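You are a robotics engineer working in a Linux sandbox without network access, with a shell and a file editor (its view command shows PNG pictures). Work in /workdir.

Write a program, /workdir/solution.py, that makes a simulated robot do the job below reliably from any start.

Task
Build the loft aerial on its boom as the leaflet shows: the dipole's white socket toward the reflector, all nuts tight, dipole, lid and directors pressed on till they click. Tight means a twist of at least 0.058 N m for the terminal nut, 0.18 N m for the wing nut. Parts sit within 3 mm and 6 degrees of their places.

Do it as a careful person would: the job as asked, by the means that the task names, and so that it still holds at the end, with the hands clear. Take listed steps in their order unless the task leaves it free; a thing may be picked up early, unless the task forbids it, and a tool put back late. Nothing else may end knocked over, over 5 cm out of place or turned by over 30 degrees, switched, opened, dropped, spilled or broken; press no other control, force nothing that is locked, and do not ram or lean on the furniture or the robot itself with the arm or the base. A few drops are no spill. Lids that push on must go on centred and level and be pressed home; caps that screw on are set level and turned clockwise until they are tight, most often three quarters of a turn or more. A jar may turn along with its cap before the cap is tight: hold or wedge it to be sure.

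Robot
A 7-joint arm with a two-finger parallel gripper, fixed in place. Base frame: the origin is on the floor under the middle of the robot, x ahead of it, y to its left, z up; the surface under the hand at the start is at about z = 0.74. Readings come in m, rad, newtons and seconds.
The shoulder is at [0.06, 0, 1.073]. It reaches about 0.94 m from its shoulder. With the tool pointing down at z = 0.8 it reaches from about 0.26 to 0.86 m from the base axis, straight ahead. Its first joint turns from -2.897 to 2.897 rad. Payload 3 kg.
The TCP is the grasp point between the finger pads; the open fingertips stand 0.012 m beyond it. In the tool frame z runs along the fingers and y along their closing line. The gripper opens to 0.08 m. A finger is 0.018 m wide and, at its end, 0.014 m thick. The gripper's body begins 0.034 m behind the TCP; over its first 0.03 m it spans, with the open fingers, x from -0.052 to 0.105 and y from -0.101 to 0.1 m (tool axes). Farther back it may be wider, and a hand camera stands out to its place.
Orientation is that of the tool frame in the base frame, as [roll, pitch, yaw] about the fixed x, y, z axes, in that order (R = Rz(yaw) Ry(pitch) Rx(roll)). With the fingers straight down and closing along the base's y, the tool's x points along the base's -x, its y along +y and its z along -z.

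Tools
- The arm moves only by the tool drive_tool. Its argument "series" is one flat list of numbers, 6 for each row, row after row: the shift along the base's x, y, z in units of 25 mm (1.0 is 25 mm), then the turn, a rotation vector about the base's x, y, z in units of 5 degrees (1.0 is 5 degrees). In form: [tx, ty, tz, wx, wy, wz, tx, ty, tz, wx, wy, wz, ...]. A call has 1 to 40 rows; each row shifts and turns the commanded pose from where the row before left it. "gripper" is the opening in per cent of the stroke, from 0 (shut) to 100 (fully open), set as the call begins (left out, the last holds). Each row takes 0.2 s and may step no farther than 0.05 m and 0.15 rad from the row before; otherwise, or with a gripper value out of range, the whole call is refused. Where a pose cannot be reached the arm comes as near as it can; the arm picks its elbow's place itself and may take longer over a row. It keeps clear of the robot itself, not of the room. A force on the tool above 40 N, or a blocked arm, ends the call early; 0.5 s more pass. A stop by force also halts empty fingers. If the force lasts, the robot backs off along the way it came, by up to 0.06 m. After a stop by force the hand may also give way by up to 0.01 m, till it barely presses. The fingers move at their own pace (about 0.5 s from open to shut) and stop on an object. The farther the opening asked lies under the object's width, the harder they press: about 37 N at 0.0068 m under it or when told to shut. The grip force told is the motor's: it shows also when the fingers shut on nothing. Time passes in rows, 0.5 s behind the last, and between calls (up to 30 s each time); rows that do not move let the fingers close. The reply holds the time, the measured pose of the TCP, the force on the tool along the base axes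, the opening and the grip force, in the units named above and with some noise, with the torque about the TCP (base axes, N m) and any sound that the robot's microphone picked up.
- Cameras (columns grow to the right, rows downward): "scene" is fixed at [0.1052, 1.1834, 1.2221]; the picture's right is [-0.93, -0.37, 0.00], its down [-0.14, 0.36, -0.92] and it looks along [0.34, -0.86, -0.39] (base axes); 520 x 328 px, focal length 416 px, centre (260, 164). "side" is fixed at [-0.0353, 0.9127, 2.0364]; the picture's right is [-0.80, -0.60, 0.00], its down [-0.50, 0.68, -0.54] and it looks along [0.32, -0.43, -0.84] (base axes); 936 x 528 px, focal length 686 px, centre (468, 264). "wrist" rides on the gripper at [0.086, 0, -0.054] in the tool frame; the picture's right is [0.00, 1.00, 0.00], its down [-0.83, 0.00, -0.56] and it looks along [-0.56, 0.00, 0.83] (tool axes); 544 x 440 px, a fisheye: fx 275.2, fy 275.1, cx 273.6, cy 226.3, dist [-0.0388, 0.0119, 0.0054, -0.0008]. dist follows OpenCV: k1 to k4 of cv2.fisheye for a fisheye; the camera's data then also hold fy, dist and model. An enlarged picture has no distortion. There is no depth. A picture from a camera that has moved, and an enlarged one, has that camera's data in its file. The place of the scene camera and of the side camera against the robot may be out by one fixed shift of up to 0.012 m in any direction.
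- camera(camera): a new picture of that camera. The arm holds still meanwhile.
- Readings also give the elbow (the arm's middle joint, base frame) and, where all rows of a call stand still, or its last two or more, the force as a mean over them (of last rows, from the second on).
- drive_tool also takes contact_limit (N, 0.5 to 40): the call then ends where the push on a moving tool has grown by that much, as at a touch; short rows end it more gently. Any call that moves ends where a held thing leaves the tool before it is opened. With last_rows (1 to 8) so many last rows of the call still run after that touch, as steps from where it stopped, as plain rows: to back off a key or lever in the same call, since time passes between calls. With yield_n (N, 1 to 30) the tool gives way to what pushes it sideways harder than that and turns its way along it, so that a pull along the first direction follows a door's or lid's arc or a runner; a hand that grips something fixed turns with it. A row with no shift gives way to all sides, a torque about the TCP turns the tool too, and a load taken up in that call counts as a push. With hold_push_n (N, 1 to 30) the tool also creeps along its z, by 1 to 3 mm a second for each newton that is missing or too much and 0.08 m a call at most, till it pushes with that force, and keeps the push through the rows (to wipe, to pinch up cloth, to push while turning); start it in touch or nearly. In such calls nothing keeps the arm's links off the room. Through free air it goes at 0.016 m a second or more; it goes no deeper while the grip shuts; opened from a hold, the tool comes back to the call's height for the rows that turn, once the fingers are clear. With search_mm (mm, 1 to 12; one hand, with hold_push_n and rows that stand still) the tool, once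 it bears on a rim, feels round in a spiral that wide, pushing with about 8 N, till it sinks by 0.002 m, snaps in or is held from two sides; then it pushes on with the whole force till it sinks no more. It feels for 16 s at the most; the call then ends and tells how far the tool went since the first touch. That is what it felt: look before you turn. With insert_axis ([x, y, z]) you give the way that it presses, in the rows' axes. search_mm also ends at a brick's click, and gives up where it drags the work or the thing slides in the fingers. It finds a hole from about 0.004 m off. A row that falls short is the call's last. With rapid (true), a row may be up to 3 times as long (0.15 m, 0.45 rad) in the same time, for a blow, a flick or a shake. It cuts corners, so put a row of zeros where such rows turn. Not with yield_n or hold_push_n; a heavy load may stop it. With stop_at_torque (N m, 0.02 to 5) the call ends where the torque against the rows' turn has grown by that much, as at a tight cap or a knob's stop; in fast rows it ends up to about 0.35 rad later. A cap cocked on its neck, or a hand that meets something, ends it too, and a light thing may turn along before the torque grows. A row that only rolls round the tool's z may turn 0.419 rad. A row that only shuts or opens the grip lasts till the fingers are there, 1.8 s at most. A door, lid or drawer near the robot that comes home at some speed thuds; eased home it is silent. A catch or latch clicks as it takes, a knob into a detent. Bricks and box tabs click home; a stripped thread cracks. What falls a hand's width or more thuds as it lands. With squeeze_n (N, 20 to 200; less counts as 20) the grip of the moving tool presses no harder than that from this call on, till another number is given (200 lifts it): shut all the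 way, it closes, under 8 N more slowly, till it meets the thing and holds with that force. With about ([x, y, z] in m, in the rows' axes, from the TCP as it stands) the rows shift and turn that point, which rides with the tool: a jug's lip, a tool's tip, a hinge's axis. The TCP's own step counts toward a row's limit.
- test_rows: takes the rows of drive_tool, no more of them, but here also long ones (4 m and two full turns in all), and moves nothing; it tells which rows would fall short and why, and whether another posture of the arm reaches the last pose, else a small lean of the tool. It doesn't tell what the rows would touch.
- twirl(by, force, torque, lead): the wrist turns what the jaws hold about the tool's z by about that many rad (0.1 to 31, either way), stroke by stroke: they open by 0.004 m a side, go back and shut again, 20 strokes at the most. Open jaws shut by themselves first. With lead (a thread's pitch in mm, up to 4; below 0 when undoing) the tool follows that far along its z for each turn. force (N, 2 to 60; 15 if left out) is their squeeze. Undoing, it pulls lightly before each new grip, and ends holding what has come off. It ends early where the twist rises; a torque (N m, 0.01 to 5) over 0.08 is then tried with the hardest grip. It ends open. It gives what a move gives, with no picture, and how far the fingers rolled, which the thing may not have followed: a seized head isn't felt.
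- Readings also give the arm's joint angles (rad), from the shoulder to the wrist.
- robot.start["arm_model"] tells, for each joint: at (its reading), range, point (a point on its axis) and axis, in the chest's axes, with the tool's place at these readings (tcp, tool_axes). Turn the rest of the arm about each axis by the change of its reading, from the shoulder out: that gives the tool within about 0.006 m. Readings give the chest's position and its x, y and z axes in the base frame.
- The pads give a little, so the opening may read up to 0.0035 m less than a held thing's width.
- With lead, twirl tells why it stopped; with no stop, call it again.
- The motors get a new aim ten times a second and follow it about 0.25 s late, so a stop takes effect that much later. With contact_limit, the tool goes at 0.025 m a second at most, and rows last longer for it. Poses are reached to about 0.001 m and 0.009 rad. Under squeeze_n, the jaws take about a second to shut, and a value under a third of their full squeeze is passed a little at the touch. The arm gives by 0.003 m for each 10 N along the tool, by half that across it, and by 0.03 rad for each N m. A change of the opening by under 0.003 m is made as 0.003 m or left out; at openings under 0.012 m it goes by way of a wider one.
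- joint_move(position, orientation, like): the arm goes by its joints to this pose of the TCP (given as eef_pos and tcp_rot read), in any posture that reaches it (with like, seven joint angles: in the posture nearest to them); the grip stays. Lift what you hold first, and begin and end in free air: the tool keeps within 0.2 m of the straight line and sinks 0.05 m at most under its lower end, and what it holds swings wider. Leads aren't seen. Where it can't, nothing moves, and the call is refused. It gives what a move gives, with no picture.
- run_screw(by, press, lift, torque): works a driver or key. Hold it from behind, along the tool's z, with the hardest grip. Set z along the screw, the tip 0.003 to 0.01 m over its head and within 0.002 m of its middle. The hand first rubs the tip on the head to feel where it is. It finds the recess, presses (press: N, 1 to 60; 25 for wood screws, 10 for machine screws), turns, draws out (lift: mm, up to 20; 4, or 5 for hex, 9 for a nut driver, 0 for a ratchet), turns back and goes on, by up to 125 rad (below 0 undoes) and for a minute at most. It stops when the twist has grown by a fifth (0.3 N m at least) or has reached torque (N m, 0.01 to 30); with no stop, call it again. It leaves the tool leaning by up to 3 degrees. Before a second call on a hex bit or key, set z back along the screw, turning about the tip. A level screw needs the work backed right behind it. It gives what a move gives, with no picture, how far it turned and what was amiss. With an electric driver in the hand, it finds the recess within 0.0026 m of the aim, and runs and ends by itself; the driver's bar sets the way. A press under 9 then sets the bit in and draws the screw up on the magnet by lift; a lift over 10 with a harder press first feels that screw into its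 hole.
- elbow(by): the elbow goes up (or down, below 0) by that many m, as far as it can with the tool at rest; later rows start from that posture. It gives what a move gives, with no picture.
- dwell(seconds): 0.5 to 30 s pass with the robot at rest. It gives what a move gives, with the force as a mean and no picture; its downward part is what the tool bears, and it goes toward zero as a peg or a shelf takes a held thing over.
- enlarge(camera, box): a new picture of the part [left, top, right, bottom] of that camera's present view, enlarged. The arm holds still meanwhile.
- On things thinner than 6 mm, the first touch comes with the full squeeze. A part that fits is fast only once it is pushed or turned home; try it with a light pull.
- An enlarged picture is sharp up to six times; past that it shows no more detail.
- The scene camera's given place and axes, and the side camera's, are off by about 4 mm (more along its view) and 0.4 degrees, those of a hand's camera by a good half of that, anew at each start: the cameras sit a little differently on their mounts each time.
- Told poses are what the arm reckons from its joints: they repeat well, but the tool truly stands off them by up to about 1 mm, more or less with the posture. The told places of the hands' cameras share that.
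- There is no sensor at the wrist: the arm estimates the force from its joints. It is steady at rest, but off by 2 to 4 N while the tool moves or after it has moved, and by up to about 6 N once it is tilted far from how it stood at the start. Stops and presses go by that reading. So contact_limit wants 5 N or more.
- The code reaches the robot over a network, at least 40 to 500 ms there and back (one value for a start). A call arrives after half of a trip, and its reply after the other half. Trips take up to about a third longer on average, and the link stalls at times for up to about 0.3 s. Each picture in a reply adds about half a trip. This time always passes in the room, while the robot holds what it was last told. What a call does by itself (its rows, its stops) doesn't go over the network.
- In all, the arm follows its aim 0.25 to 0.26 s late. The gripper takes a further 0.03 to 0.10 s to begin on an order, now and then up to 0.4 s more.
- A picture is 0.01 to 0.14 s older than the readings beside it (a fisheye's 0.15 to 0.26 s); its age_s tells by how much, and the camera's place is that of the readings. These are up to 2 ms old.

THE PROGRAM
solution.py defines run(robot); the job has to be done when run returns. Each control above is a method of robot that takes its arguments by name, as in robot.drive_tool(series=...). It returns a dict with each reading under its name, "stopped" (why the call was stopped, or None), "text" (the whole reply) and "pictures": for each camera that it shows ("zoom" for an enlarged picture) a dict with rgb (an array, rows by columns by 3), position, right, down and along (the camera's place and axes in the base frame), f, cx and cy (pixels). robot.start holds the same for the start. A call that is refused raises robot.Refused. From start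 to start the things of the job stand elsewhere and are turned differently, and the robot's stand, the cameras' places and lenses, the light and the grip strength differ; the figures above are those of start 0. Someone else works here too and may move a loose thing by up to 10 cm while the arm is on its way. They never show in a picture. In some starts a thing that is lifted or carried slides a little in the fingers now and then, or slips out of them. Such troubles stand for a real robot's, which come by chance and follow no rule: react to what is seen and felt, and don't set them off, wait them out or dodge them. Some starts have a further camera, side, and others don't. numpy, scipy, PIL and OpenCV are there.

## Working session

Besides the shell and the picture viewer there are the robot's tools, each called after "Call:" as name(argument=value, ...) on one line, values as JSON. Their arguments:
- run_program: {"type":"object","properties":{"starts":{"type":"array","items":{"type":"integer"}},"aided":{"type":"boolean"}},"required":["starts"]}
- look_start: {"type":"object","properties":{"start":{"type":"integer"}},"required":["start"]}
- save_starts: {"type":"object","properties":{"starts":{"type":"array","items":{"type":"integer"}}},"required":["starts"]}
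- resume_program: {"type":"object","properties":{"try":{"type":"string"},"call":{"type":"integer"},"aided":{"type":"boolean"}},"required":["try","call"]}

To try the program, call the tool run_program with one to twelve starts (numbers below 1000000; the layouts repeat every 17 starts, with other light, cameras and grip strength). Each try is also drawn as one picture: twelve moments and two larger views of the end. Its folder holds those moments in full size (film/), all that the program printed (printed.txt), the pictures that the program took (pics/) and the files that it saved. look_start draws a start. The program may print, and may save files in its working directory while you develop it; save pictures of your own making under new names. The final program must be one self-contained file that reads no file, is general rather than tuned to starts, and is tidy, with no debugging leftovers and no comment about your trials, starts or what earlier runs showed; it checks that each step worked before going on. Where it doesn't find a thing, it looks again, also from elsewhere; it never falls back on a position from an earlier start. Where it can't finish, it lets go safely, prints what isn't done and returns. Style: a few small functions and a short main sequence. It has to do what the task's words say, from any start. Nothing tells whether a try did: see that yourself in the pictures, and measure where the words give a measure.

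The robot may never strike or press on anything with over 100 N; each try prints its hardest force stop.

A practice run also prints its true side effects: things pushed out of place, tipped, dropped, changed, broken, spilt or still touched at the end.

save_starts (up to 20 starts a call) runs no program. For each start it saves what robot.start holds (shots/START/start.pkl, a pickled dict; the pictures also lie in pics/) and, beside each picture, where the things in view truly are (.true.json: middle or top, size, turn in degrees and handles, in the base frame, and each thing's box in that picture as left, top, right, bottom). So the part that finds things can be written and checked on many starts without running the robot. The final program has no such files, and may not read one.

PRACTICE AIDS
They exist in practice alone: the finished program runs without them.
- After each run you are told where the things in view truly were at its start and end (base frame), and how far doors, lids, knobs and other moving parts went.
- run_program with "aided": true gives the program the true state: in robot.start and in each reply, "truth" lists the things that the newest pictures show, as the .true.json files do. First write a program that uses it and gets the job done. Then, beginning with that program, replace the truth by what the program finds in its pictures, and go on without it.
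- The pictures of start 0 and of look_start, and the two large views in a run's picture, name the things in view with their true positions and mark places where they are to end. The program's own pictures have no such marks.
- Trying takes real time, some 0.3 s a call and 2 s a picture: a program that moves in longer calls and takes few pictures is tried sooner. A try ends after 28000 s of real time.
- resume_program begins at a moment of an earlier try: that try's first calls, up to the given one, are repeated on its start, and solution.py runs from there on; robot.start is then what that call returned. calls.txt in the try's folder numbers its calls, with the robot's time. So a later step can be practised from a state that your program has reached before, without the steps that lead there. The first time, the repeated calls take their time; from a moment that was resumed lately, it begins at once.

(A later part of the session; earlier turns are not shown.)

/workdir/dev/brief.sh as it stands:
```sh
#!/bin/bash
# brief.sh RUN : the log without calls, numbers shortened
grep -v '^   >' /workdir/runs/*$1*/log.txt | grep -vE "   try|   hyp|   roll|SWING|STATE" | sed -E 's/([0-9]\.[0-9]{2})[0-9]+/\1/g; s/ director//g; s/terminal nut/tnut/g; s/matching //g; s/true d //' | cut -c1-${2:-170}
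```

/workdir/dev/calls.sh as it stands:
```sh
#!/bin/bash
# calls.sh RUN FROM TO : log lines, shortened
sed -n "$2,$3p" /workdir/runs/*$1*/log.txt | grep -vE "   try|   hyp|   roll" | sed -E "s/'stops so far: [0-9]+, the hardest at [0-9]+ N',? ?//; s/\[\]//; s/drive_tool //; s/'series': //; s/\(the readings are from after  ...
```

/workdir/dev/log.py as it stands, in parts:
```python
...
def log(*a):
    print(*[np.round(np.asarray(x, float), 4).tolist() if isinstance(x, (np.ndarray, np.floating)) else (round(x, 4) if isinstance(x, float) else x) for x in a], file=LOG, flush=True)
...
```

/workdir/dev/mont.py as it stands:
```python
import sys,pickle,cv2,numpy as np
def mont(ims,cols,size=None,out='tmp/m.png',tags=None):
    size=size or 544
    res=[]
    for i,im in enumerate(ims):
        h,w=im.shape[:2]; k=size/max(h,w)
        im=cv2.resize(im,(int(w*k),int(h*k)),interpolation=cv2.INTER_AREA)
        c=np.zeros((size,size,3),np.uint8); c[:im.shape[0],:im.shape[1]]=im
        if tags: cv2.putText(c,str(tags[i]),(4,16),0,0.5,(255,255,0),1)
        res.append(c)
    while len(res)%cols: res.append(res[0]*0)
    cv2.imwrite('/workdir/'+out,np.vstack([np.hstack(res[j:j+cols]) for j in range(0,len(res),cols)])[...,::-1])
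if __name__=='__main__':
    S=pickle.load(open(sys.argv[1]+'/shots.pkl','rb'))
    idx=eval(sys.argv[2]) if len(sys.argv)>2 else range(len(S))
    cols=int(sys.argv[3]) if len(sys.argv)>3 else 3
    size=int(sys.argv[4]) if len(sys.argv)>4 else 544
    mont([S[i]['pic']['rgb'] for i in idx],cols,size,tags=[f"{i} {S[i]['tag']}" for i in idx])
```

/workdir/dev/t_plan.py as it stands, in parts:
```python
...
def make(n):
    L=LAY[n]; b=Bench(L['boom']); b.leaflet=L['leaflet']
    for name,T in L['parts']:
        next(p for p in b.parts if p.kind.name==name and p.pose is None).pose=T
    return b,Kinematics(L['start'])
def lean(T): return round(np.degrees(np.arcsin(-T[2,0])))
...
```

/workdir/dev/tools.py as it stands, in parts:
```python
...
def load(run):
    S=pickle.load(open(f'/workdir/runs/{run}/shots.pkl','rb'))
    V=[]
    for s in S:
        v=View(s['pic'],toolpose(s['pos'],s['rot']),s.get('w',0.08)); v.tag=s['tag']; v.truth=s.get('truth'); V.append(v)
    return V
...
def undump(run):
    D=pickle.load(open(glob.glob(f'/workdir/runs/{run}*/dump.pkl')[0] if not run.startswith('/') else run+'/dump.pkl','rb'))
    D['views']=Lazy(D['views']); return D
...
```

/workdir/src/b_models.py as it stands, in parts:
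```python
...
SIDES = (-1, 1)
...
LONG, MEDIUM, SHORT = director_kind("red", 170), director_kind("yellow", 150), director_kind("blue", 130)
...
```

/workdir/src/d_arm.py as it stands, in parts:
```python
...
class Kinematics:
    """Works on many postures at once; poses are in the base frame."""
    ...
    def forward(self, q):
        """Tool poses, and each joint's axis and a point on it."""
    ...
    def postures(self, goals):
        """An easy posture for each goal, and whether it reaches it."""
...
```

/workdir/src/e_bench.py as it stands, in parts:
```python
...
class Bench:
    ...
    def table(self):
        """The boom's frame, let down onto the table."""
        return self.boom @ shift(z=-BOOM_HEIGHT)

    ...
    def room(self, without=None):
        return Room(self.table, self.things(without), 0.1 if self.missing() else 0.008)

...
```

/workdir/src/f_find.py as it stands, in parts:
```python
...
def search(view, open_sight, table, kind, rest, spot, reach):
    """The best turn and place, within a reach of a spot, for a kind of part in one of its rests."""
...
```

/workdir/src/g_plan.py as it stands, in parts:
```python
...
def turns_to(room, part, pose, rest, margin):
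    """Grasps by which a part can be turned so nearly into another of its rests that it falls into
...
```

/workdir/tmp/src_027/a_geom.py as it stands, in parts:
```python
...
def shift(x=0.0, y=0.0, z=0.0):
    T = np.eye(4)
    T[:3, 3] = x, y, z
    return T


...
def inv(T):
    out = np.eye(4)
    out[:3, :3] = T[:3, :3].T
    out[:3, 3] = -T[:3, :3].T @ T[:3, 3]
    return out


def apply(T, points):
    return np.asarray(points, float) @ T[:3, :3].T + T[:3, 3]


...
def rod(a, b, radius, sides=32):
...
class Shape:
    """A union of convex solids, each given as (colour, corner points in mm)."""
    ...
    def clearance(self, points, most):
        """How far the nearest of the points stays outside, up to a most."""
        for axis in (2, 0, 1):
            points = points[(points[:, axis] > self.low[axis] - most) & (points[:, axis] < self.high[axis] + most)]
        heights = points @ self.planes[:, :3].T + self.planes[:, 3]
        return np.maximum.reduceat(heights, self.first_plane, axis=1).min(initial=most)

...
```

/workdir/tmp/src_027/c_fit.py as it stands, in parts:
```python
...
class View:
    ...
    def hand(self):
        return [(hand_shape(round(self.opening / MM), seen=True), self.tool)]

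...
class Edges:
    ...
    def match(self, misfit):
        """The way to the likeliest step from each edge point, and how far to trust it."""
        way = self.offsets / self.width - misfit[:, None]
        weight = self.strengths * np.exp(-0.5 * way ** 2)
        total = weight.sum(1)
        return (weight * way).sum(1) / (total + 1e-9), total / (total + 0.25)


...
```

```bash
cd /workdir && cat > tmp/a.py <<'E'
exec(open('dev/tools.py').read())
D=undump('029_start211'); V=D['views']
mont([V[i].rgb for i in (25,29,35,39)],4,380,tags=['25 refl slid','29 refl ok','35 nut shifted','39 nut'])
E
python3 tmp/a.py; grep -n "" runs/029_start211/log.txt | grep -E "gripped|in hand" | sed -n '5,12p' | cut -c1-60; grep -h "in hand" runs/029_*/log.txt | python3 -c "
import sys,re,collections,numpy as np
d=collections.defaultdict(list)
for l in sys.stdin:
    m=re.match(r'in hand \d+ (.*?) ([0-9.]+) (\[.*?\]) (\[.*?\]) \[true d (\[.*?\]) tilt (\d+)',l)
    if m: d[m[1]].append([float(m[2])]+eval(m[3])+eval(m[4])+eval(m[5])+[int(m[6])])
np.set_printoptions(precision=2,suppress=True,linewidth=170)
for k,v in d.items():
    v=np.array(v); print(k,len(v)); print('  min',v.min(0)); print('  med',np.median(v,0)); print('  max',v.max(0))
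"
```

```text
206:gripped 2.0 2.0 [0.1741, -0.0159, -0.1288]
210:in hand 25 reflector 0.6272 [0.429, 0.046, 0.5839] [-0.2
260:gripped 2.0 2.0 [0.2492, 0.3248, 0.3712]
264:in hand 29 reflector 0.9098 [-0.5444, -0.1494, -0.9764] 
296:gripped 32.6 34.2 [-0.1462, 0.2437, 0.5789]
326:gripped 12.9 13.8 [0.6274, -0.1295, 0.4712]
332:in hand 35 wing nut 0.3008 [-1.3734, 0.2096, -1.5087] [-
369:gripped 12.7 13.8 [0.0567, 0.5653, 0.0712]
reflector 13
  min [ 0.63 -1.26 -0.56 -1.42 -0.62 -0.41 -0.22 -2.7  -2.3   0.2   0.  ]
  med [ 0.9  -0.3  -0.   -0.94  0.25 -0.02  0.1   1.    0.3   1.5   0.  ]
  max [ 0.95  0.43  0.51  0.58  0.65  0.38  0.49  2.3   1.8  12.4   1.  ]
wing nut 9
  min [ 0.3  -2.2  -0.43 -1.93 -0.18 -0.18 -0.02 -1.3  -0.9   0.2   0.  ]
  med [ 0.67 -1.28 -0.11 -1.46 -0.01 -0.14  0.12  0.3   0.9   1.5   0.  ]
  max [ 0.72 -0.17  0.34 -0.82  0.05 -0.1   0.32  1.5   3.1   2.    2.  ]
dipole 7
  min [ 0.84 -1.58 -0.2  -1.92 -0.21 -0.55 -0.28 -1.5  -1.6   0.8   0.  ]
  med [ 0.91 -0.98 -0.06 -1.21  0.06 -0.24  0.09 -0.3   0.3   1.5   0.  ]
  max [ 0.91  0.13  0.17  0.32  0.3  -0.12  0.24  1.1   3.9   2.2   1.  ]
matching board 7
  min [ 0.88 -1.59 -0.34 -1.13 -0.15 -0.25 -0.43 -2.4  -2.    0.5   0.  ]
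  med [ 0.97 -0.49  0.03 -0.77  0.01 -0.02 -0.02 -2.    0.4   0.6   0.  ]
  max [0.99 0.87 0.34 0.54 0.14 0.27 0.33 1.5  2.4  1.6  0.  ]
terminal nut 14
  min [ 0.78 -2.44 -0.36 -1.6  -0.2  -0.37 -0.02 -1.8  -1.    0.5   0.  ]
  med [ 0.84 -1.33  0.   -1.18 -0.01 -0.21 -0.   -0.25  0.35  1.6   1.  ]
  max [ 0.87 -0.47  0.67 -1.    0.21 -0.03  0.01  2.1   3.    2.2   3.  ]
lid 7
  min [ 0.87 -1.72 -0.49 -2.01 -0.56 -0.6  -0.07 -1.4  -1.8   0.3   0.  ]
  med [ 0.95 -0.37  0.08 -1.31  0.01 -0.05  0.04 -0.3   0.6   1.6   0.  ]
  max [ 0.98  0.78  0.45 -1.05  0.15 -0.02  0.29  1.5   1.5   2.    1.  ]
red director 14
  min [ 0.6  -1.52 -0.23 -1.59 -0.22 -0.41 -0.34 -1.6  -1.8  -0.4   0.  ]
  med [ 0.85 -0.38 -0.04 -1.47  0.01 -0.2   0.   -0.3   0.55  1.4   0.  ]
  max [0.96 1.38 0.57 0.17 0.12 0.39 0.21 1.8  1.8  2.2  1.  ]
yellow director 14
  min [ 0.42 -2.15 -0.71 -2.18 -0.12 -0.46 -0.24 -0.8  -1.6   0.6   0.  ]
  med [ 0.88 -0.4  -0.06 -1.48  0.02 -0.09  0.02  0.65 -0.05  1.35  0.  ]
  max [ 0.97  0.55  1.15 -1.18  0.14  0.64  0.36  2.6   1.4   2.8   5.  ]
blue director 21
  min [ 0.68 -2.32 -0.39 -1.65 -0.14 -0.56 -0.43  0.2  -1.2   0.3   0.  ]
  med [ 0.84 -1.12 -0.03 -1.33  0.01 -0.18  0.    0.9   0.    1.1   0.  ]
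  max [ 0.88  1.2   0.58 -1.05  0.48  0.2   0.37  1.7   2.2   1.8   2.  ]
```

View /workdir/tmp/m.png

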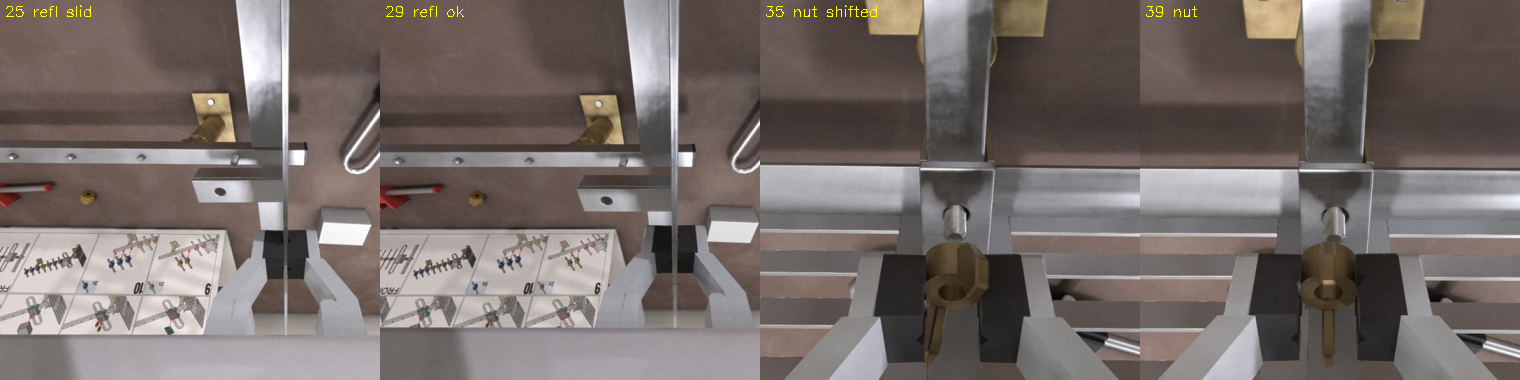

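```bash
cd /workdir && python3 - <<'E'
import re,glob,collections,numpy as np
d=collections.defaultdict(list)
for f in sorted(glob.glob('runs/02[79]_*/log.txt')):
    k=None
    for l in open(f):
        if l.startswith('in hand'):
            m=re.match(r'in hand \d+ (.*?) ([0-9.]+) (\[.*?\])',l); k=m[1].split()[-1] if 'dir' in m[1] else m[1]; hz=eval(m[3])[2]; w=None
        elif l.startswith('seat ') and k: sz=eval(l[l.index('['):])[2]
        elif l.startswith('   where') and k: w=eval(l[l.index('['):])[2]
        elif (l.startswith('seated') or l.startswith('TROUBLE')) and k:
            if w is not None: d[k].append((w,w+sz,w+hz))
            k=None
np.set_printoptions(precision=1,suppress=True,linewidth=170)
for k,v in d.items():
    v=np.array(v); print(k,len(v))
    for i,n in enumerate(('raw','seat z','no vision')): print('  ',n,np.percentile(v[:,i],[0,10,50,90,100]))
E
grep -n "stopped short\|stopped on its way" runs/029_*/log.txt | sed 's/runs.029_start//; s/log.txt//; s/TROUBLE//' | cut -c1-80
```

```text
reflector 18
   raw [ 0.   0.6  1.1  1.9 10.7]
   seat z [-0.3  0.1  0.5  1.2 10.5]
   no vision [-0.2 -0.1  0.1  0.7 11.3]
wing nut 10
   raw [7.2 7.4 8.  8.3 8.9]
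   seat z [5.  5.8 6.5 7.  7.2]
   no vision [6.1 6.2 6.6 6.9 7. ]
dipole 9
   raw [0.7 1.  1.3 1.9 2. ]
   seat z [-0.2  0.   0.5  1.2  1.5]
   no vision [-1.1 -0.9 -0.2  2.4  2.6]
matching board 9
   raw [0.3 0.5 0.9 1.2 1.3]
   seat z [-0.8 -0.4 -0.   0.4  0.6]
   no vision [-0.5 -0.3 -0.   0.7  1.7]
terminal nut 17
   raw [4.6 5.  6.  6.7 6.8]
   seat z [3.5 3.9 4.6 6.  6.5]
   no vision [3.4 4.2 4.7 5.3 5.6]
lid 8
   raw [1.1 1.2 1.3 1.6 1.8]
   seat z [-0.4 -0.2  0.5  1.   1.1]
   no vision [-0.7 -0.3  0.1  0.3  0.4]
director 56
   raw [-1.3  1.1  1.5  1.8  1.9]
   seat z [-2.7 -0.8 -0.2  0.6  1.1]
   no vision [-1.1 -0.3  0.1  0.3  2.1]
208/:107: the hand was stopped on its way
209/:254: the hand was stopped on its way
212/:698: the hand was stopped on its way
212/:1202: the fingers were stopped short of the blue director
213/:737: the fingers were stopped short of the red director
213/:757: the fingers were stopped short of the red director
214/:241: the hand was stopped on its way
214/:249: the hand was stopped on its way
214/:252: the hand was stopped on its way
214/:255: the hand was stopped on its way
214/:258: the hand was stopped on its way
215/:182: the hand was stopped on its way
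215/:201: the hand was stopped on its way
217/:185: the fingers were stopped short of the blue director
217/:206: the fingers were stopped short of the blue director
217/:893: the hand was stopped on its way
219/:917: the fingers were stopped short of the blue director
219/:941: the fingers were stopped short of the blue director
```

```bash
cd /workdir && dev/calls.sh 029_start214 228 252 250; echo; dev/calls.sh 029_start215 174 184 250
```

```text
found wing nut 0.705 0.9993 0.8286 [true d [0.7, 1.5, 1.4] tilt 121 yaw 21.0 vs 22.3]
survey 28 missing 
   > 306.8 {10} p [0.2844, 0.3865, 0.8579] F [0.5, 0.5, -0.2] Tz -0.08 w 0.0465 0.1  
   > 307.9 {1} p [0.2846, 0.3863, 0.858] F [0.7, 0.7, -0.1] Tz -0.07 w 0.0465 0.0  
locate 29 terminal nut as terminal nut True q 0.9375 sight 0.9993 edges 0.937 moved 0.5468 up 0.0 [true d [0.9, 1.3, 0.6] tilt 90 yaw 115.0 vs 115.3]
   > 314.5 {11} p [0.3326, 0.2516, 0.9006] F [0.7, 0.2, 0.0] Tz -0.02 w 0.0465 0.1  
   > 316.2 {1} p [0.334, 0.2507, 0.9027] F [-0.1, -1.1, -0.6] Tz -0.11 w 0.0465 0.0  
locate 30 blue director as blue director True q 0.789 sight 0.9984 edges 0.9206 moved 0.2749 up 0.0 [true d [1.1, 0.9, 0.4] tilt 90 yaw 102.0 vs 101.8]
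PREP blue director hold 2 twist 0 margin 0.007 lean 30.0 -52.0 to [0.495, -0.115] tilt [90.0, 0.0]
   > 319.5 {4, gripper: 45.25} p [0.3341, 0.2507, 0.9026] F [-0.1, -1.8, -0.8] Tz -0.16 w 0.0364 0.1  
   > 327.1 {28} p [0.2915, 0.2409, 0.9475] F [0.7, -0.3, -0.3] Tz -0.02 w 0.0364 0.1  ["out of reach, approached as far as the arm can: row 27 (row 27: the arm would meet the robots body; short by 0.03 m and 0.105 rad)"]
TROUBLE the hand was stopped on its way
   > 328.1 {2, cl: 15} p [0.2919, 0.2403, 0.9494] F [-0.3, 0.3, 0.0] Tz -0.06 w 0.0364 0.1  ["out of reach, approached as far as the arm can: row 1 (row 1: the arm would meet the robots body; short by 0.017 m and 0.0 rad)"]
   > 329.2 {31} p [0.2919, 0.2404, 0.9511] F [0.5, -0.8, -1.0] Tz -0.09 w 0.0364 0.1  ["out of reach, approached as far as the arm can: row 1 (row 1: the arm would meet the robots body; short by 0.033 m and 0.0 rad)"]
   > 330.3 {2, cl: 15} p [0.2917, 0.2406, 0.9521] F [0.8, -0.1, -1.0] Tz -0.16 w 0.0364 0.0  ["out of reach, approached as far as the arm can: row 1 (row 1: the arm would meet the robots body; short by 0.019 m and 0.0 rad)"]
   > 331.5 {32} p [0.292, 0.2402, 0.9537] F [1.4, 0.3, -1.2] Tz -0.15 w 0.0364 0.0  ["out of reach, approached as far as the arm can: row 1 (row 1: the arm would meet the robots body; short by 0.032 m and 0.0 rad)"]
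   > 332.6 {2, cl: 15} p [0.292, 0.2402, 0.9537] F [1.3, 0.3, -1.3] Tz -0.12 w 0.0364 0.0  ["out of reach, approached as far as the arm can: row 1 (row 1: the arm would meet the robots body; short by 0.02 m and 0.0 rad)"]
   > 333.8 {32} p [0.292, 0.2402, 0.9537] F [1.3, 0.3, -1.2] Tz -0.15 w 0.0364 0.1  ["out of reach, approached as far as the arm can: row 1 (row 1: the arm would meet the robots body; short by 0.033 m and 0.0 rad)"]
   > 335.0 {23} p [0.292, 0.2402, 0.9537] F [1.3, 0.3, -1.2] Tz -0.13 w 0.0364 0.1  ["out of reach, approached as far as the arm can: row 1 (row 1: the arm would meet the robots body; short by 0.032 m and 0.0 rad)"]
TROUBLE the hand was stopped on its way
   > 336.0 {2, cl: 15} p [0.292, 0.2402, 0.9537] F [1.3, 0.3, -1.3] Tz -0.14 w 0.0364 0.1  ["out of reach, approached as far as the arm can: row 1 (row 1: the arm would meet the robots body; short by 0.02 m and 0.0 rad)"]
   > 337.3 {23} p [0.292, 0.2402, 0.9537] F [1.3, 0.3, -1.3] Tz -0.14 w 0.0364 0.0  ["out of reach, approached as far as the arm can: row 1 (row 1: the arm would meet the robots body; short by 0.032 m and 0.0 rad)"]
TROUBLE the hand was stopped on its way

locate 23 wing nut as wing nut True q 0.8911 sight 0.9993 edges 0.9866 moved 2.3168 up 0.0 [true d [1.5, -1.1, 0.2] tilt 90 yaw -111.0 vs -110.7]
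PREP wing nut hold 1 twist 0 margin 0.007 lean -52.0 34.0 to [-0.225, -0.135] tilt [90.0, 0.0]
   > 211.1 {4, gripper: 58.24999999999999} p [0.3712, -0.0487, 0.8389] F [-0.9, -0.6, 3.4] Tz -0.14 w 0.0469 0.2  
   > 219.7 {40} p [0.3861, -0.0509, 1.2795] F [-0.4, 1.3, -0.9] Tz 0.01 w 0.0469 0.0  
   > 222.7 {12} p [0.3003, 0.009, 1.359] F [-0.9, 3.6, 0.0] Tz -0.32 w 0.0469 0.1  
   > 223.6 {15} p [0.3014, 0.0099, 1.3452] F [-2.2, 2.1, 0.4] Tz -0.03 w 0.0469 0.0  [out of reach, approached as far as the arm can: row 1 (row 1: joint 2, 4 at its end (1 is at the shoulder); short by 0.024 m and 0.035 rad)]
TROUBLE the hand was stopped on its way
   > 225.8 {2, cl: 15} p [0.3016, 0.0096, 1.3851] F [-2.8, 3.0, -0.9] Tz -0.15 w 0.0469 0.0  
   > 234.5 {40} p [0.3782, 0.0478, 0.9924] F [0.1, -1.2, 1.9] Tz 0.01 w 0.0469 0.0  
```

```bash
cd /workdir && dev/calls.sh 029_start212 1190 1202 210; echo; dev/calls.sh 029_start213 727 737 210; echo;  dev/calls.sh 029_start217 175 185 210; echo; dev/calls.sh 029_start219 906 917 210
```

```text
   > 2074.6 {4, gripper: 45.25} p [0.489, 0.1627, 0.8951] F [1.5, 1.3, -1.8] Tz 0.1 w 0.0357 0.0  
   > 2079.5 {21} p [0.4315, 0.1682, 0.8707] F [-0.1, -1.2, -1.6] Tz -0.06 w 0.0357 0.0  
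   > 2080.4 joint_move {} p [0.4315, 0.1683, 0.8704] F [-0.5, -1.1, -1.2] Tz -0.08 w 0.0357 0.0  
   > 2081.4 joint_move {} p [0.4315, 0.1683, 0.8704] F [-0.5, -1.1, -1.3] Tz -0.08 w 0.0357 0.1  
   > 2084.2 joint_move {} p [0.4314, 0.1683, 0.8705] F [0.7, -0.2, -1.9] Tz -0.02 w 0.0357 0.0  
   > 2085.6 joint_move {} p [0.4307, 0.1677, 0.87] F [-0.7, 0.2, 0.0] Tz -0.15 w 0.0357 0.1  
   > 2087.0 joint_move {} p [0.4304, 0.1677, 0.8699] F [0.1, -1.1, 0.9] Tz -0.04 w 0.0357 0.1  
   > 2088.5 joint_move {} p [0.431, 0.1685, 0.87] F [-0.1, 0.3, -0.3] Tz 0.01 w 0.0357 0.1  
   > 2089.5 {2} p [0.4306, 0.1675, 0.798] F [-0.5, -0.4, 0.4] Tz 0.01 w 0.0357 0.0  
standoff 116 0.9451 [-1.2202, -1.0543, 0.0] 0.2785 [true d [-0.3, -0.5, 0.1] tilt 90 yaw -116.0 vs -115.9]
   > 2092.1 {2, cl: 8} p [0.434, 0.1749, 0.7689] F [-0.4, -0.9, -0.1] Tz 0.04 w 0.0357 0.0 stopped in row 2: the force on the tool changed by as much as was asked; the commanded pose now lies on the rows line, 
   > 2093.9 {2, cl: 12} p [0.4296, 0.167, 0.7982] F [-0.9, -0.7, -0.7] Tz -0.05 w 0.0357 0.1  
TROUBLE the fingers were stopped short of the blue director

   > 1533.3 {1} p [0.6373, -0.2584, 0.9161] F [-1.5, 0.9, -1.7] Tz -0.11 w 0.0358 0.2  
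locate 72 red director as red director True q 0.6955 sight 0.9983 edges 0.8732 moved 6.5926 up 0.0 [true d [0.3, -0.2, 0.2] tilt 90 yaw -17.0 vs -17.0]
PREP red director hold 2 twist 0 margin 0.007 lean 30.0 -52.0 to [0.575, -0.055] tilt [90.0, 0.0]
   > 1535.8 {4, gripper: 45.25} p [0.6373, -0.2584, 0.9161] F [-1.6, 0.8, -1.7] Tz -0.12 w 0.0358 0.2  
   > 1543.2 {33} p [0.6963, -0.2711, 0.7989] F [-0.2, -0.3, -2.2] Tz -0.06 w 0.0358 0.1  
   > 1544.3 {1} p [0.6959, -0.2708, 0.7989] F [-0.7, -1.6, -3.7] Tz -0.13 w 0.0358 0.0  
standoff 73 0.932 [-0.1941, -0.9511, 0.0] 0.0391 [true d [0.1, -1.1, 0.2] tilt 90 yaw -17.0 vs -16.9]
   > 1545.7 {2, cl: 8} p [0.6958, -0.2709, 0.7989] F [-0.8, -1.6, -3.7] Tz -0.13 w 0.0358 0.1  [out of reach, approached as far as the arm can: row 1 (row 1: the arm is stretched; short by 0.014 m and 0.0 rad)]
   > 1548.1 {2, cl: 12} p [0.696, -0.2708, 0.7986] F [1.7, -0.8, -2.3] Tz 0.01 w 0.0358 0.2  
TROUBLE the fingers were stopped short of the red director

locate 21 blue director as blue director True q 0.7768 sight 0.9984 edges 0.9187 moved 0.6784 up 0.0 [true d [-1.4, 0.0, 0.2] tilt 90 yaw -158.0 vs -158.0]
PREP blue director hold 5 twist 0 margin 0.007 lean 16.0 16.0 to [0.6566, -0.0567] tilt [90.0, 90.0]
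   > 220.9 {4, gripper: 45.25} p [0.7895, 0.0654, 0.9012] F [-0.9, 0.4, 0.7] Tz -0.24 w 0.0365 0.0  
   > 229.6 {40} p [0.7994, 0.1293, 0.8039] F [-0.4, -0.1, 2.2] Tz -0.18 w 0.0365 0.0  
   > 231.6 {6} p [0.7949, 0.1238, 0.7907] F [-0.7, 1.3, 2.0] Tz -0.11 w 0.0365 0.2  
   > 232.8 {1} p [0.7954, 0.1248, 0.7916] F [0.0, 0.8, -2.3] Tz 0.0 w 0.0365 0.2  
standoff 22 0.8918 [-0.5516, 0.7545, 0.0] 0.0288 [true d [-2.0, 0.8, 0.2] tilt 90 yaw -158.0 vs -158.0]
   > 233.8 {2, cl: 8} p [0.7951, 0.1247, 0.7913] F [0.2, 0.7, -1.9] Tz 0.06 w 0.0365 0.1  [out of reach, approached as far as the arm can: row 1 (row 1: the arm is stretched; short by 0.011 m and 0.0 rad)]
   > 236.4 {2, cl: 12} p [0.7949, 0.1251, 0.7903] F [-0.3, 0.3, -0.5] Tz -0.03 w 0.0365 0.1  
TROUBLE the fingers were stopped short of the blue director

   > 1791.5 {23} p [0.5255, -0.0763, 0.8973] F [2.7, -1.3, 0.3] Tz -0.3 w 0.0366 0.1  
   > 1792.4 {1} p [0.5256, -0.0766, 0.8972] F [3.0, -1.0, 0.1] Tz -0.32 w 0.0366 0.1  
locate 89 blue director as blue director True q 0.7962 sight 0.9984 edges 0.9127 moved 0.3658 up 0.0 [true d [-1.2, -0.1, 0.3] tilt 90 yaw -165.0 vs -164.8]
PREP blue director hold 2 twist 0 margin 0.007 lean 30.0 -52.0 to [0.595, -0.035] tilt [90.0, 0.0]
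   > 1794.6 {4, gripper: 45.25} p [0.5256, -0.0765, 0.8972] F [3.0, -1.2, 0.0] Tz -0.32 w 0.0366 0.0  
   > 1800.2 {24} p [0.5199, -0.1354, 0.7984] F [2.1, -2.9, 1.5] Tz 0.19 w 0.0366 0.1  
   > 1801.0 {1} p [0.5202, -0.1352, 0.7984] F [2.7, -2.3, 1.2] Tz 0.24 w 0.0366 0.0  
standoff 90 0.9444 [0.1552, -0.1328, 0.0] 0.1784 [true d [-1.1, -0.2, 0.3] tilt 90 yaw -165.0 vs -165.0]
   > 1803.7 {2, cl: 8} p [0.5305, -0.1327, 0.768] F [1.9, -2.5, 1.7] Tz 0.12 w 0.0366 0.0 stopped in row 2: the force on the tool changed by as much as was asked; the commanded pose now lies on the rows line, a
   > 1805.8 {2, cl: 12} p [0.5194, -0.1351, 0.7989] F [1.4, -1.7, -0.3] Tz 0.1 w 0.0366 0.2  
TROUBLE the fingers were stopped short of the blue director
```

```bash
cd /workdir && sed -n '1200p' runs/029_start212/log.txt | cut -c1-900; sed -n '915p;939p' runs/029_start219/log.txt | cut -c1-900; dev/brief.sh 029_start212 | grep -B3 -A8 "stopped short"; dev/brief.sh 029_start219 | grep -A14 "stopped short" | head -24; grep -h "stops so far" runs/029_*/log.txt | grep -v "hardest at [0-9] N" | grep -E "stopped" | sed -E 's/.*(\{[^}]*\}).*(hardest at [0-9]+ N).*/\1 \2/' | sort | uniq -c | sort -rn | head -5
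```

```text
   > 2092.1 drive_tool {'series': 2, 'contact_limit': 8} p [0.434, 0.1749, 0.7689] F [-0.4, -0.9, -0.1] Tz 0.04 w 0.0357 0.0 stopped in row 2: the force on the tool changed by as much as was asked; the commanded pose now lies on the row's line, as far along as the tool got ['stops so far: 1, the hardest at 40 N', "stopped in row 2: the force on the tool changed by as much as was asked; the commanded pose now lies on the row's line, as far along as the tool got"]
   > 1803.7 drive_tool {'series': 2, 'contact_limit': 8} p [0.5305, -0.1327, 0.768] F [1.9, -2.5, 1.7] Tz 0.12 w 0.0366 0.0 stopped in row 2: the force on the tool changed by as much as was asked; the commanded pose now lies on the row's line, as far along as the tool got ['stops so far: 1, the hardest at 40 N', "stopped in row 2: the force on the tool changed by as much as was asked; the commanded pose now lies on the row's line, as far along as the tool got"]
   > 1835.0 drive_tool {'series': 2, 'contact_limit': 8} p [0.5277, -0.1331, 0.7691] F [1.4, -1.8, 1.7] Tz 0.36 w 0.0366 0.1 stopped in row 2: the force on the tool changed by as much as was asked; the commanded pose now lies on the row's line, as far along as the tool got ['stops so far: 1, the hardest at 40 N', "stopped in row 2: the force on the tool changed by as much as was asked; the commanded pose now lies on the row's line, as far along as the tool got"]
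locate 115 blue as blue True q 0.75 sight 0.99 edges 0.91 moved 1.24 up 0.0 [[0.9, 0.5, 0.1] tilt 90 yaw -116.0 vs -116.2]
PREP blue hold 2 twist 0 margin 0.00 lean 30.0 -52.0 to [0.57, -0.17] tilt [90.0, 0.0]
standoff 116 0.94 [-1.22, -1.05, 0.0] 0.27 [[-0.3, -0.5, 0.1] tilt 90 yaw -116.0 vs -115.9]
TROUBLE the fingers were stopped short of the blue
found blue 0.81 0.99 0.97 [[1.2, 0.6, 0.1] tilt 90 yaw -116.0 vs -115.3]
survey 117 missing []
locate 118 blue as blue True q 0.75 sight 0.99 edges 0.95 moved 0.84 up 0.0 [[0.9, -0.2, 0.1] tilt 90 yaw -116.0 vs -115.9]
PREP blue hold 2 twist 0 margin 0.00 lean 30.0 -52.0 to [0.49, -0.13] tilt [90.0, 0.0]
standoff 119 0.97 [-0.41, -0.86, 0.0] 0.25 [[0.5, -1.0, 0.1] tilt 90 yaw -116.0 vs -115.6]
gripped 23.7 23.8 [0.90, -0.04, -0.47]
down [0.40, -0.59, 0.61]
locate 120 blue as blue True q 0.78 sight 0.99 edges 0.85 moved 10.23 up 0.0 [[1.1, 0.5, 0.1] tilt 90 yaw -175.0 vs -175.3]
TROUBLE the fingers were stopped short of the blue
found blue 0.83 0.99 0.90 [[-0.7, 0.0, 0.3] tilt 90 yaw -165.0 vs -165.6]
survey 91 missing []
locate 92 blue as blue True q 0.77 sight 0.99 edges 0.86 moved 0.34 up 0.0 [[-0.4, 0.3, 0.3] tilt 90 yaw -165.0 vs -165.0]
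PREP blue hold 2 twist 0 margin 0.00 lean 30.0 -52.0 to [0.59, -0.03] tilt [90.0, 0.0]
standoff 93 0.94 [-0.36, -0.17, 0.0] 0.18 [[-0.8, 0.1, 0.3] tilt 90 yaw -165.0 vs -165.1]
TROUBLE the fingers were stopped short of the blue
found blue 0.81 0.99 0.86 [[-0.7, -0.4, 0.3] tilt 90 yaw -165.0 vs -165.8]
survey 94 missing []
locate 95 blue as blue True q 0.79 sight 0.99 edges 0.89 moved 0.42 up 0.0 [[-0.2, -0.5, 0.3] tilt 90 yaw -165.0 vs -165.6]
PREP blue hold 5 twist 0 margin 0.00 lean 0.0 0.0 to [0.59, -0.01] tilt [90.0, 90.0]
standoff 96 0.89 [-0.23, -1.5, 0.0] 0.07 [[-0.5, -2.0, 0.3] tilt 90 yaw -165.0 vs -165.5]
gripped 23.2 23.8 [0.99, -0.82, 0.25]
down [-0.55, -0.14, 0.45]
locate 97 blue as blue True q 0.80 sight 0.99 edges 0.86 moved 1.30 up 0.0 [[-0.1, 0.3, 0.3] tilt 90 yaw -166.0 vs -165.9]
PREP blue hold 2 twist 0 margin 0.00 lean 30.0 -52.0 to [0.59, -0.01] tilt [90.0, 0.0]
standoff 98 0.95 [-0.40, -0.50, 0.0] 0.05 [[-0.5, -0.2, 0.3] tilt 90 yaw -166.0 vs -166.0]
gripped 23.6 23.8 [0.01, -0.24, -0.24]
down [-0.25, 0.56, 0.24]
locate 99 blue as blue True q 0.71 sight 0.99 edges 0.84 moved 8.29 up 0.0 [[-0.7, -0.7, 0.3] tilt 90 yaw -166.0 vs -165.6]
PREP blue hold 2 twist 0 margin 0.00 lean 30.0 -52.0 to [0.59, -0.01] tilt [90.0, 0.0]
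      9 {'series': 5, 'hold_push_n': 25, 'search_mm': 3} hardest at 40 N
      3 {'series': 2, 'contact_limit': 8} hardest at 40 N
      1 {'series': 9, 'contact_limit': 8} hardest at 40 N
      1 {'series': 5, 'hold_push_n': 30, 'search_mm': 3} hardest at 40 N
      1 {'series': 40} hardest at 40 N
```

```bash
cd /workdir && cat dev/t_plan.py; cat > tmp/a.py <<'E'
exec(open('dev/tools.py').read())
for run,vs in (('029_start213',[73]),('029_start217',[22])):
    S=pickle.load(open(glob.glob(f'runs/{run}/state_s0.pkl')[0],'rb')); K=Kinematics.__new__(Kinematics); K.__dict__.update(S['kin'])
    D=undump(run)
    for i in vs:
        T=D['views'].raw[i]['tool']; q,ok=K.postures(T[None]); print(run,q,ok, K.low,K.high)
        _,ax,pt=K.forward(q); print(np.linalg.norm(pt[0,5]-pt[0,1]), pt[0])
        for q4 in (0.3,0.4,0.467,0.6,0.8,1.0):
            q[0,3]=q4; _,ax,pt=K.forward(q); print(q4,np.linalg.norm(pt[0,5]-pt[0,1]))
E
python3 tmp/a.py
```

```text
exec(open('/workdir/dev/tools.py').read())
LAY=pickle.load(open('/workdir/tmp/layouts.pkl','rb'))
def make(n):
    L=LAY[n]; b=Bench(L['boom']); b.leaflet=L['leaflet']
    for name,T in L['parts']:
        next(p for p in b.parts if p.kind.name==name and p.pose is None).pose=T
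    return b,Kinematics(L['start'])
def lean(T): return round(np.degrees(np.arcsin(-T[2,0])))
def prep(kin,b,p,out,tag):
    r=plan_progress(kin,b,p)
    if r[0] is not p: tag='!!other:'+tag
    p,r=r
    if not r: out.append(f'!!{tag}FAIL {p.kind.name} {apply(inv(b.table),p.pose[:3,3])[:2].round(3)} up={upright(p.pose)}'); return False
    g,s,d,T=r
    side=np.linalg.norm(((s.laden[1]-s.laden[0])*[[1],[1],[0],[0]])[:3,3])
    out.append(f"{tag}{p.kind.name[:3]}{b.parts.index(p)}({lean(s.tool)}>{lean(d.tool)}{' h%d'%p.kind.holds.index(g.hold)}{' side%d'%(side*1000) if side>0 else ''}{' tight' if g.margin<0.005 else ''}{' tw%d'%g.twist if g.twist else ''})")
    p.pose=T; return True
def sim(n,rng=None):
    b,kin=make(n); out=[]; t=time.time(); ok=True
    if rng is not None:
        for p in rng.choice(b.parts,4,replace=False):
            for _ in range(50):
                a=rng.uniform(0,2*np.pi); d=rng.uniform(0.03,0.1); T=about_middle(p.kind,p.pose,np.r_[d*np.cos(a),d*np.sin(a),0,0,0,rng.normal(0,0.3)])
                q=apply(inv(b.table)@T,p.shape.corners)
                if b.room(p).around(p.shape,T)>0.008 and q[:,1].min()>-0.21 and q[:,1].max()<0.3 and np.linalg.norm(T[:2,3])<max(0.9,np.linalg.norm(p.pose[:2,3])): p.pose=T; break
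    for k,p in enumerate(b.parts):
        if p.kind in (REFLECTOR,DIPOLE,LONG,MEDIUM,SHORT) and k in (0,2,7):
            for o in b.parts[k+1:]:
                if not stays_in_reach(kin,b,o): prep(kin,b,o,out,'early:')
        for _ in range(7):
            m=next(filter(None,(plan_mount(kin,b,b.room(p),p,p.pose,mg) for mg in MARGINS)),None)
            if m: break
            if not prep(kin,b,p,out,''): break
        if not m: ok=False; out.append('!!NOMOUNT '+p.kind.name)
        p.pose=b.seat(p); p.mounted=True
    return ok,out,time.time()-t
if __name__=='__main__':
    for n in eval(sys.argv[1]):
        ok,out,t=sim(n%17,np.random.default_rng(n) if n>=17 else None)
        print(n,ok,len(out),round(t),' '.join(o for o in out if len(sys.argv)>2 or '!!' in o),flush=True)
def plot(b,extra=(),k=700):
    im=np.full((int(0.75*k),int(1.4*k),3),255,'u1')
    P=lambda p:(np.c_[p[:,0]+0.5,0.5-p[:,1]]*k)
    for (s,T),c in [(t,(60,60,60)) for t in b.things()[:1]]+[(t,(200,200,200)) for t in b.things()[1:2]]+[(t,(30,30,220)) for t in b.things()[2:]]+[(t,(220,30,30)) for t in extra]:
        for so in s.solids: cv2.polylines(im,[cv2.convexHull(P(apply(inv(b.table)@T,so)).astype('i4'))],True,c)
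    r=P(apply(inv(b.table),[(0.06,0,0)]))[0].astype(int)
    for R in (0.8,0.9): cv2.circle(im,tuple(r.tolist()),int(R*k),(0,160,0))
    return im
029_start213 [[-0.4233  1.3887  0.1185  0.466  -0.1553  1.8113 -3.2078]] [ True] [-2.8623 -1.7279 -2.8623  0.1047 -2.8623 -0.576  -3.6477] [2.8623 1.7279 2.8623 3.0369 2.8623 3.1241 2.0769]
0.7194414227681685 [[ 0.06    0.0001  1.0728]
 [ 0.06    0.0001  1.0728]
 [ 0.3434 -0.1276  1.13  ]
 [ 0.3609 -0.1248  1.0495]
 [ 0.7228 -0.2751  1.0218]
 [ 0.7228 -0.2751  1.0218]
 [ 0.7427 -0.2873  0.8853]]
0.3 0.7169555564150464
0.4 0.7190410316676296
0.467 0.7194415126580246
0.6 0.7178652636386537
0.8 0.7095781935771425
1.0 0.6942648134689807
029_start217 [[ 0.1194  1.3411  0.191   0.58   -0.2404  1.5074 -3.2877]] [ True] [-2.8623 -1.7279 -2.8623  0.1047 -2.8623 -0.576  -3.6477] [2.8623 1.7279 2.8623 3.0369 2.8623 3.1241 2.0769]
0.7181688347190065 [[0.06   0.0002 1.0728]
 [0.06   0.0002 1.0728]
 [0.3655 0.0369 1.1448]
 [0.3819 0.0546 1.0659]
 [0.7643 0.1276 1.0141]
 [0.7643 0.1276 1.0141]
 [0.8194 0.136  0.8872]]
0.3 0.7168248288321715
0.4 0.7189086774610323
0.467 0.7193082640522257
0.6 0.7177307086044472
0.8 0.7094428588698243
1.0 0.694130131403513
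```

```bash
cd /workdir && cat > dev/st_turn.py <<'E'
import re,glob,collections,sys
d=collections.defaultdict(list)
for f in sorted(glob.glob(f'runs/{sys.argv[1]}_*/log.txt')):
    k=None
    for l in open(f):
        if l.startswith('PREP'):
            m=re.match(r'PREP (.*?) hold (\d+) twist (\S+) margin \S+ lean (\S+) (\S+) to .* tilt (\[.*\])',l); t=eval(m[6]); name=m[1]
            k=(name.split()[-1] if 'dir' in name else name,int(m[2]),round(float(m[4])),round(float(m[5])),t[0],t[1]) if t[0]!=t[1] else None; dn=None; w=None
        elif k and l.startswith('gripped'): w=float(l.split()[1])
        elif k and l.startswith('down'): dn=eval(l[5:])[2]
        elif k and l.startswith('TROUBLE'): d[k].append('T'); k=None
        elif k and l.startswith('locate') and name in l:
            up=float(re.search(r' up (\S+)',l)[1]); d[k].append('ok' if abs(up-__import__('math').cos(k[5]/57.3))<0.1 else f'BAD({f.split("start")[1][:3]} w{w} dn{dn:.1f})'); k=None
for k,v in sorted(d.items()): print(k,v.count('ok'),'ok',v.count('T'),'T',[x for x in v if x not in('ok','T')])
E
python3 dev/st_turn.py '02[79]'
```

```text
Traceback (most recent call last):
  File "/workdir/dev/st_turn.py", line 7, in <module>
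    m=re.match(r'PREP (.*?) hold (\d+) twist (\S+) margin \S+ lean (\S+) (\S+) to .* tilt (\[.*\])',l); t=eval(m[6]); name=m[1]
                                                                                                               ~^^^
TypeError: 'NoneType' object is not subscriptable
```

```bash
cd /workdir && cat > tmp/a.py <<'E'
sys=__import__('sys'); sys.argv=['x']; __name__='x'
exec(open('dev/t_plan.py').read())
b,kin=make(1); p=b.parts[-1]; room=b.room(p)
pose=shift(0.5,0,b.table[2,3])@SHORT.rests[1]
print(pose)
rodshape=Shape([('t',rod((0,11*s,10.8),(0,60*s,10.8),4,32)) for s in SIDES],0.3)
for g,(tip,st) in turns_to(room,p,pose,SHORT.rests[0],0.007).items():
    pts=apply(inv(g.tool),rodshape.cloud)
    print(SHORT.holds.index(g.hold),lean(pose@g.tool),lean(tip@g.tool),'tcp in part',g.tool[:3,3]*1000,'rod clear',round(g.hand.clearance(pts,0.01)*1000,2),'tilt',np.degrees(np.arccos(tip[2,2])).round(),'cost',round(g.cost,2))
E
python3 tmp/a.py
```

```text
[[ 0.      0.      1.      0.4976]
 [ 0.      1.      0.      0.    ]
 [-1.      0.      0.      0.7503]
 [ 0.      0.      0.      1.    ]]
2 30 -52 tcp in part [-13.5   0.    3.6] rod clear -0.01 tilt 8.0 cost 1.47
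2 34 -52 tcp in part [-13.5   0.    3.6] rod clear 0.52 tilt 4.0 cost 1.07
2 -52 34 tcp in part [-13.5   0.    3.6] rod clear 2.1 tilt 4.0 cost 1.31
2 -48 34 tcp in part [-13.5   0.    3.6] rod clear 1.86 tilt 8.0 cost 1.71
```

```bash
cd /workdir && sed -i 's/t=eval(m\[6\]); name=m\[1\]/t=eval(m[6]) if m else [0,0]; name=m[1] if m else ""/; s/k=(name.split()\[-1\] if .dir. in name else name,int(m\[2\]),round(float(m\[4\])),round(float(m\[5\])),t\[0\],t\[1\]) if t\[0\]!=t\[1\] else None/k=None if t[0]==t[1] else (name.split()[-1] if "dir" in name else name,int(m[2]),round(float(m[4])),round(float(m[5])),t[0],t[1])/' dev/st_turn.py && python3 dev/st_turn.py '029'; python3 dev/t_plan.py "[8,15]" v
```

```text
('director', 2, -52, 34, 90.0, 0.0) 2 ok 0 T []
('director', 2, -48, 34, 90.0, 0.0) 1 ok 0 T []
('director', 2, 30, -52, 90.0, 0.0) 13 ok 7 T ['BAD(212 w23.7 dn0.0)', 'BAD(212 w23.7 dn0.1)', 'BAD(212 w23.7 dn0.1)', 'BAD(212 w23.7 dn0.3)', 'BAD(212 w23.7 dn0.6)', 'BAD(217 w23.7 dn0.3)', 'BAD(217 w23.7 dn0.4)', 'BAD(219 w23.6 dn0.2)', 'BAD(219 w23.6 dn0.2)', 'BAD(220 w23.7 dn2.3)']
('director', 2, 34, -52, 90.0, 0.0) 21 ok 3 T []
('terminal nut', 6, -52, 34, 90.0, 0.0) 2 ok 0 T []
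('terminal nut', 6, 30, -48, 90.0, 0.0) 7 ok 0 T []
('terminal nut', 6, 34, -48, 90.0, 0.0) 4 ok 0 T []
('wing nut', 1, -52, 34, 90.0, 0.0) 3 ok 4 T []
('wing nut', 1, 30, -52, 90.0, 0.0) 3 ok 11 T []
8 True 19 7 early:win1(34>-49 h1) early:mat3(16>16 h1) early:ter5(30>-48 h6) early:lid6(0>0 h1) early:yel10(-30>-30 h5) ref0(16>16 h0) ter4(-18>-18 h7) ter4(30>-48 h6) red7(30>-52 h2) red8(16>16 h9) red8(34>-52 h2) yel9(-52>34 h2) yel10(34>-52 h2) blu11(0>0 h5) blu11(30>-52 h2) blu12(-30>-30 h5) blu12(30>-52 h2) blu13(-30>-30 h9) blu13(30>-52 h2)
15 True 17 8 early:dip2(0>0 h1) early:lid6(-30>-30 h1 side12 tight tw-7) ref0(16>16 h1) win1(0>0 h1) win1(30>-51 h1) mat3(0>0 h1) ter4(0>0 h6) ter4(-52>34 h6) ter5(0>0 h6) ter5(-52>34 h6) red8(30>-52 h2) yel9(34>-52 h2) yel10(34>-52 h2) blu11(0>0 h5) blu11(30>-52 h2) blu13(-30>-30 h5) blu13(30>-52 h2)
```

```bash
cd /workdir && cat dev/base.py | head -50; cat dev/e9.py; grep -n "down \[-0.25" runs/029_start219/log.txt; n=$(grep -n "down \[-0.25" runs/029_start219/log.txt | cut -d: -f1); dev/calls.sh 029_start219 $((n-3)) $((n+3)) 150; head -3 runs/029_start219/calls.txt
```

```text
import numpy as np, time, pickle, cv2
from scipy.spatial.transform import Rotation as Rot

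def down(yaw,tilt=0):
    return Rot.from_euler('z',yaw,degrees=True)*Rot.from_euler('y',-tilt,degrees=True)*Rot.from_euler('y',180,degrees=True)
CAM=np.array([0.086,0,-0.054]); CAMA=np.array([-0.5624,0,0.8269])
class Dev:
    def __init__(s,robot):
        s.robot=robot; s.r=robot.start; s.shots=[]
        s.p,s.R=s.pose()
        s.w=robot.start.get('pictures',{}).get('wrist') or dict(f=275.2,fy=275.1,cx=273.6,cy=226.3,dist=[-0.0388,0.0119,0.0054,-0.0008])
    def pose(s):
        return np.array(s.r['eef_pos']), Rot.from_euler('xyz',s.r['tcp_rot'])
    def show(s,tag=''):
        r=s.r; print(tag,r['time'],r['eef_pos'],np.round(np.degrees(r['tcp_rot']),1),'F',r['contact_force'],'T',r['wrist_torque'],'w',r['gripper_width'],r['grip_force'],'STOP',r['stopped'],[l for l in r['text'].split('\n') if l.split(':')[0] not in ('time','eef_pos','tcp_rot','contact_force','wrist_torque','gripper_width','grip_force','joint angles','elbow','chest position','chest axes',"joints allow a turn about the tool's z of")])
    def go(s,p,R=None,step=0.04,wstep=0.13,hold=0,**kw):
        p0,R0=s.pose()
        if R is None: R=R0
        d=np.array(p)-p0; w=(R*R0.inv()).as_rotvec()
        n=int(min(40-hold,max(1,np.ceil(np.linalg.norm(d)/step),np.ceil(np.linalg.norm(w)/wstep))))
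        row=[float(x) for x in list(d/n/0.025)+list(np.degrees(w)/n/5)]
        s.r=s.robot.drive_tool(series=row*n+[0]*6*hold,**kw)
        return s.r
    def grip(s,g,n=3,**kw):
        s.r=s.robot.drive_tool(series=[0]*6*n,gripper=g,**kw); return s.r
    def pix(s,P):
        p,R=s.pose(); q=R.inv().apply(np.array(P)-p)-CAM
        x=q[1]; y=q@np.array([-0.8269,0,-0.5624]); z=q@CAMA
        r=np.hypot(x,y)+1e-12; t=np.arctan2(r,z); k=s.w['dist']
        td=t*(1+k[0]*t**2+k[1]*t**4+k[2]*t**6+k[3]*t**8)
        return s.w['cx']+s.w['f']*td*x/r, s.w['cy']+s.w['f']*td*y/r, np.linalg.norm(q)
    def zoom(s,P,size,tag=''):
        u,v,d=s.pix(P); h=max(40,size/2/d*275)
        box=[int(max(0,u-h)),int(max(0,v-h)),int(min(544,u+h)),int(min(440,v+h))]
        r=s.robot.enlarge(camera='wrist',box=box)
        s.shots.append(dict(tag=tag,pic=r['pictures']['zoom'],pos=r.get('eef_pos',s.r['eef_pos']),rot=r.get('tcp_rot',s.r['tcp_rot']),truth=r.get('truth')))
        return r['pictures']['zoom']
    def ext(s,cam,P,size,tag=''):
        c=s.cams[cam]; q=np.array(P)-c['position']; z=q@c['along']
        u=c['cx']+c['f']*(q@c['right'])/z; v=c['cy']+c['f']*(q@c['down'])/z; h=size/2/z*c['f']
        H,W=c['rgb'].shape[:2]
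        r=s.robot.enlarge(camera=cam,box=[int(max(0,u-h*W/H)),int(max(0,v-h)),int(min(W,u+h*W/H)),int(min(H,v+h))])
        s.shots.append(dict(tag=tag,pic=r['pictures']['zoom'],pos=s.r['eef_pos'],rot=s.r['tcp_rot']))
    def aim(s,P,dist,yaw,tilt):
        R=down(yaw,tilt); return np.array(P)-R.apply(CAM+CAMA*dist),R
    def save(s):
        pickle.dump(s.shots,open('shots.pkl','wb'))
def run(robot):
    d = Dev(robot); d.show('start')
    p, R = d.pose()
    d.zoom(p, 0.09, 'before')
    d.grip(0, 4, squeeze_n=60); d.show('grip')
    d.zoom(p, 0.09, 'after')
    d.grip(26, 4); d.go(p + [0, 0, 0.06]); d.show('up')
    yaw = np.degrees(np.arctan2(*R.as_matrix()[:2, 1][::-1])) - 90
    spot = p + np.array([-0.0, -0.09, 0])
    for lean, g in ((0, 26), (0, 0), (0, 100), (-18, 26), (-50, 26), (-50, 58), (32, 26)):
        d.grip(g, 4)
        R = Rot.from_euler('z', yaw, degrees=True) * Rot.from_euler('y', 180 - lean, degrees=True)
        d.go(np.r_[spot[:2], 0.80], R); d.go(np.r_[spot[:2], 0.760], R)
        d.go(np.r_[spot[:2], 0.748], R, step=0.0005, contact_limit=5); d.show(f'lean {lean} g {g}')
        d.go(np.r_[spot[:2], 0.80], R)
    d.save()
997:down [-0.2583, 0.5612, 0.2494]
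   > 1914.9 {2} p [0.5667, -0.1276, 0.794] F [-1.5, -0.8, 1.0] Tz -0.37 w 0.0236 43.2  
   > 1917.1 {2, cl: 8} p [0.5669, -0.1277, 0.7622] F [0.2, -0.7, 0.2] Tz -0.34 w 0.0236 42.9  
   > 1918.2 {2, cl: 6} p [0.5667, -0.1273, 0.7594] F [0.1, -1.0, 1.1] Tz -0.42 w 0.0236 43.1  
down [-0.2583, 0.5612, 0.2494]
   > 1919.9 {4, gripper: 45.25} p [0.5668, -0.1273, 0.7594] F [-0.1, -1.0, 1.0] Tz -0.42 w 0.0366 0.0  
   > 1922.3 {2, cl: 12} p [0.5858, -0.1224, 0.7946] F [0.7, -0.6, 0.3] Tz -0.46 w 0.0366 0.1  
   > 1924.8 {8} p [0.5718, -0.1327, 0.9113] F [1.4, -1.7, 1.1] Tz -0.02 w 0.0366 0.0  
1 2.4 s joint_move
2 2.6 s enlarge
3 7.0 s joint_move
```

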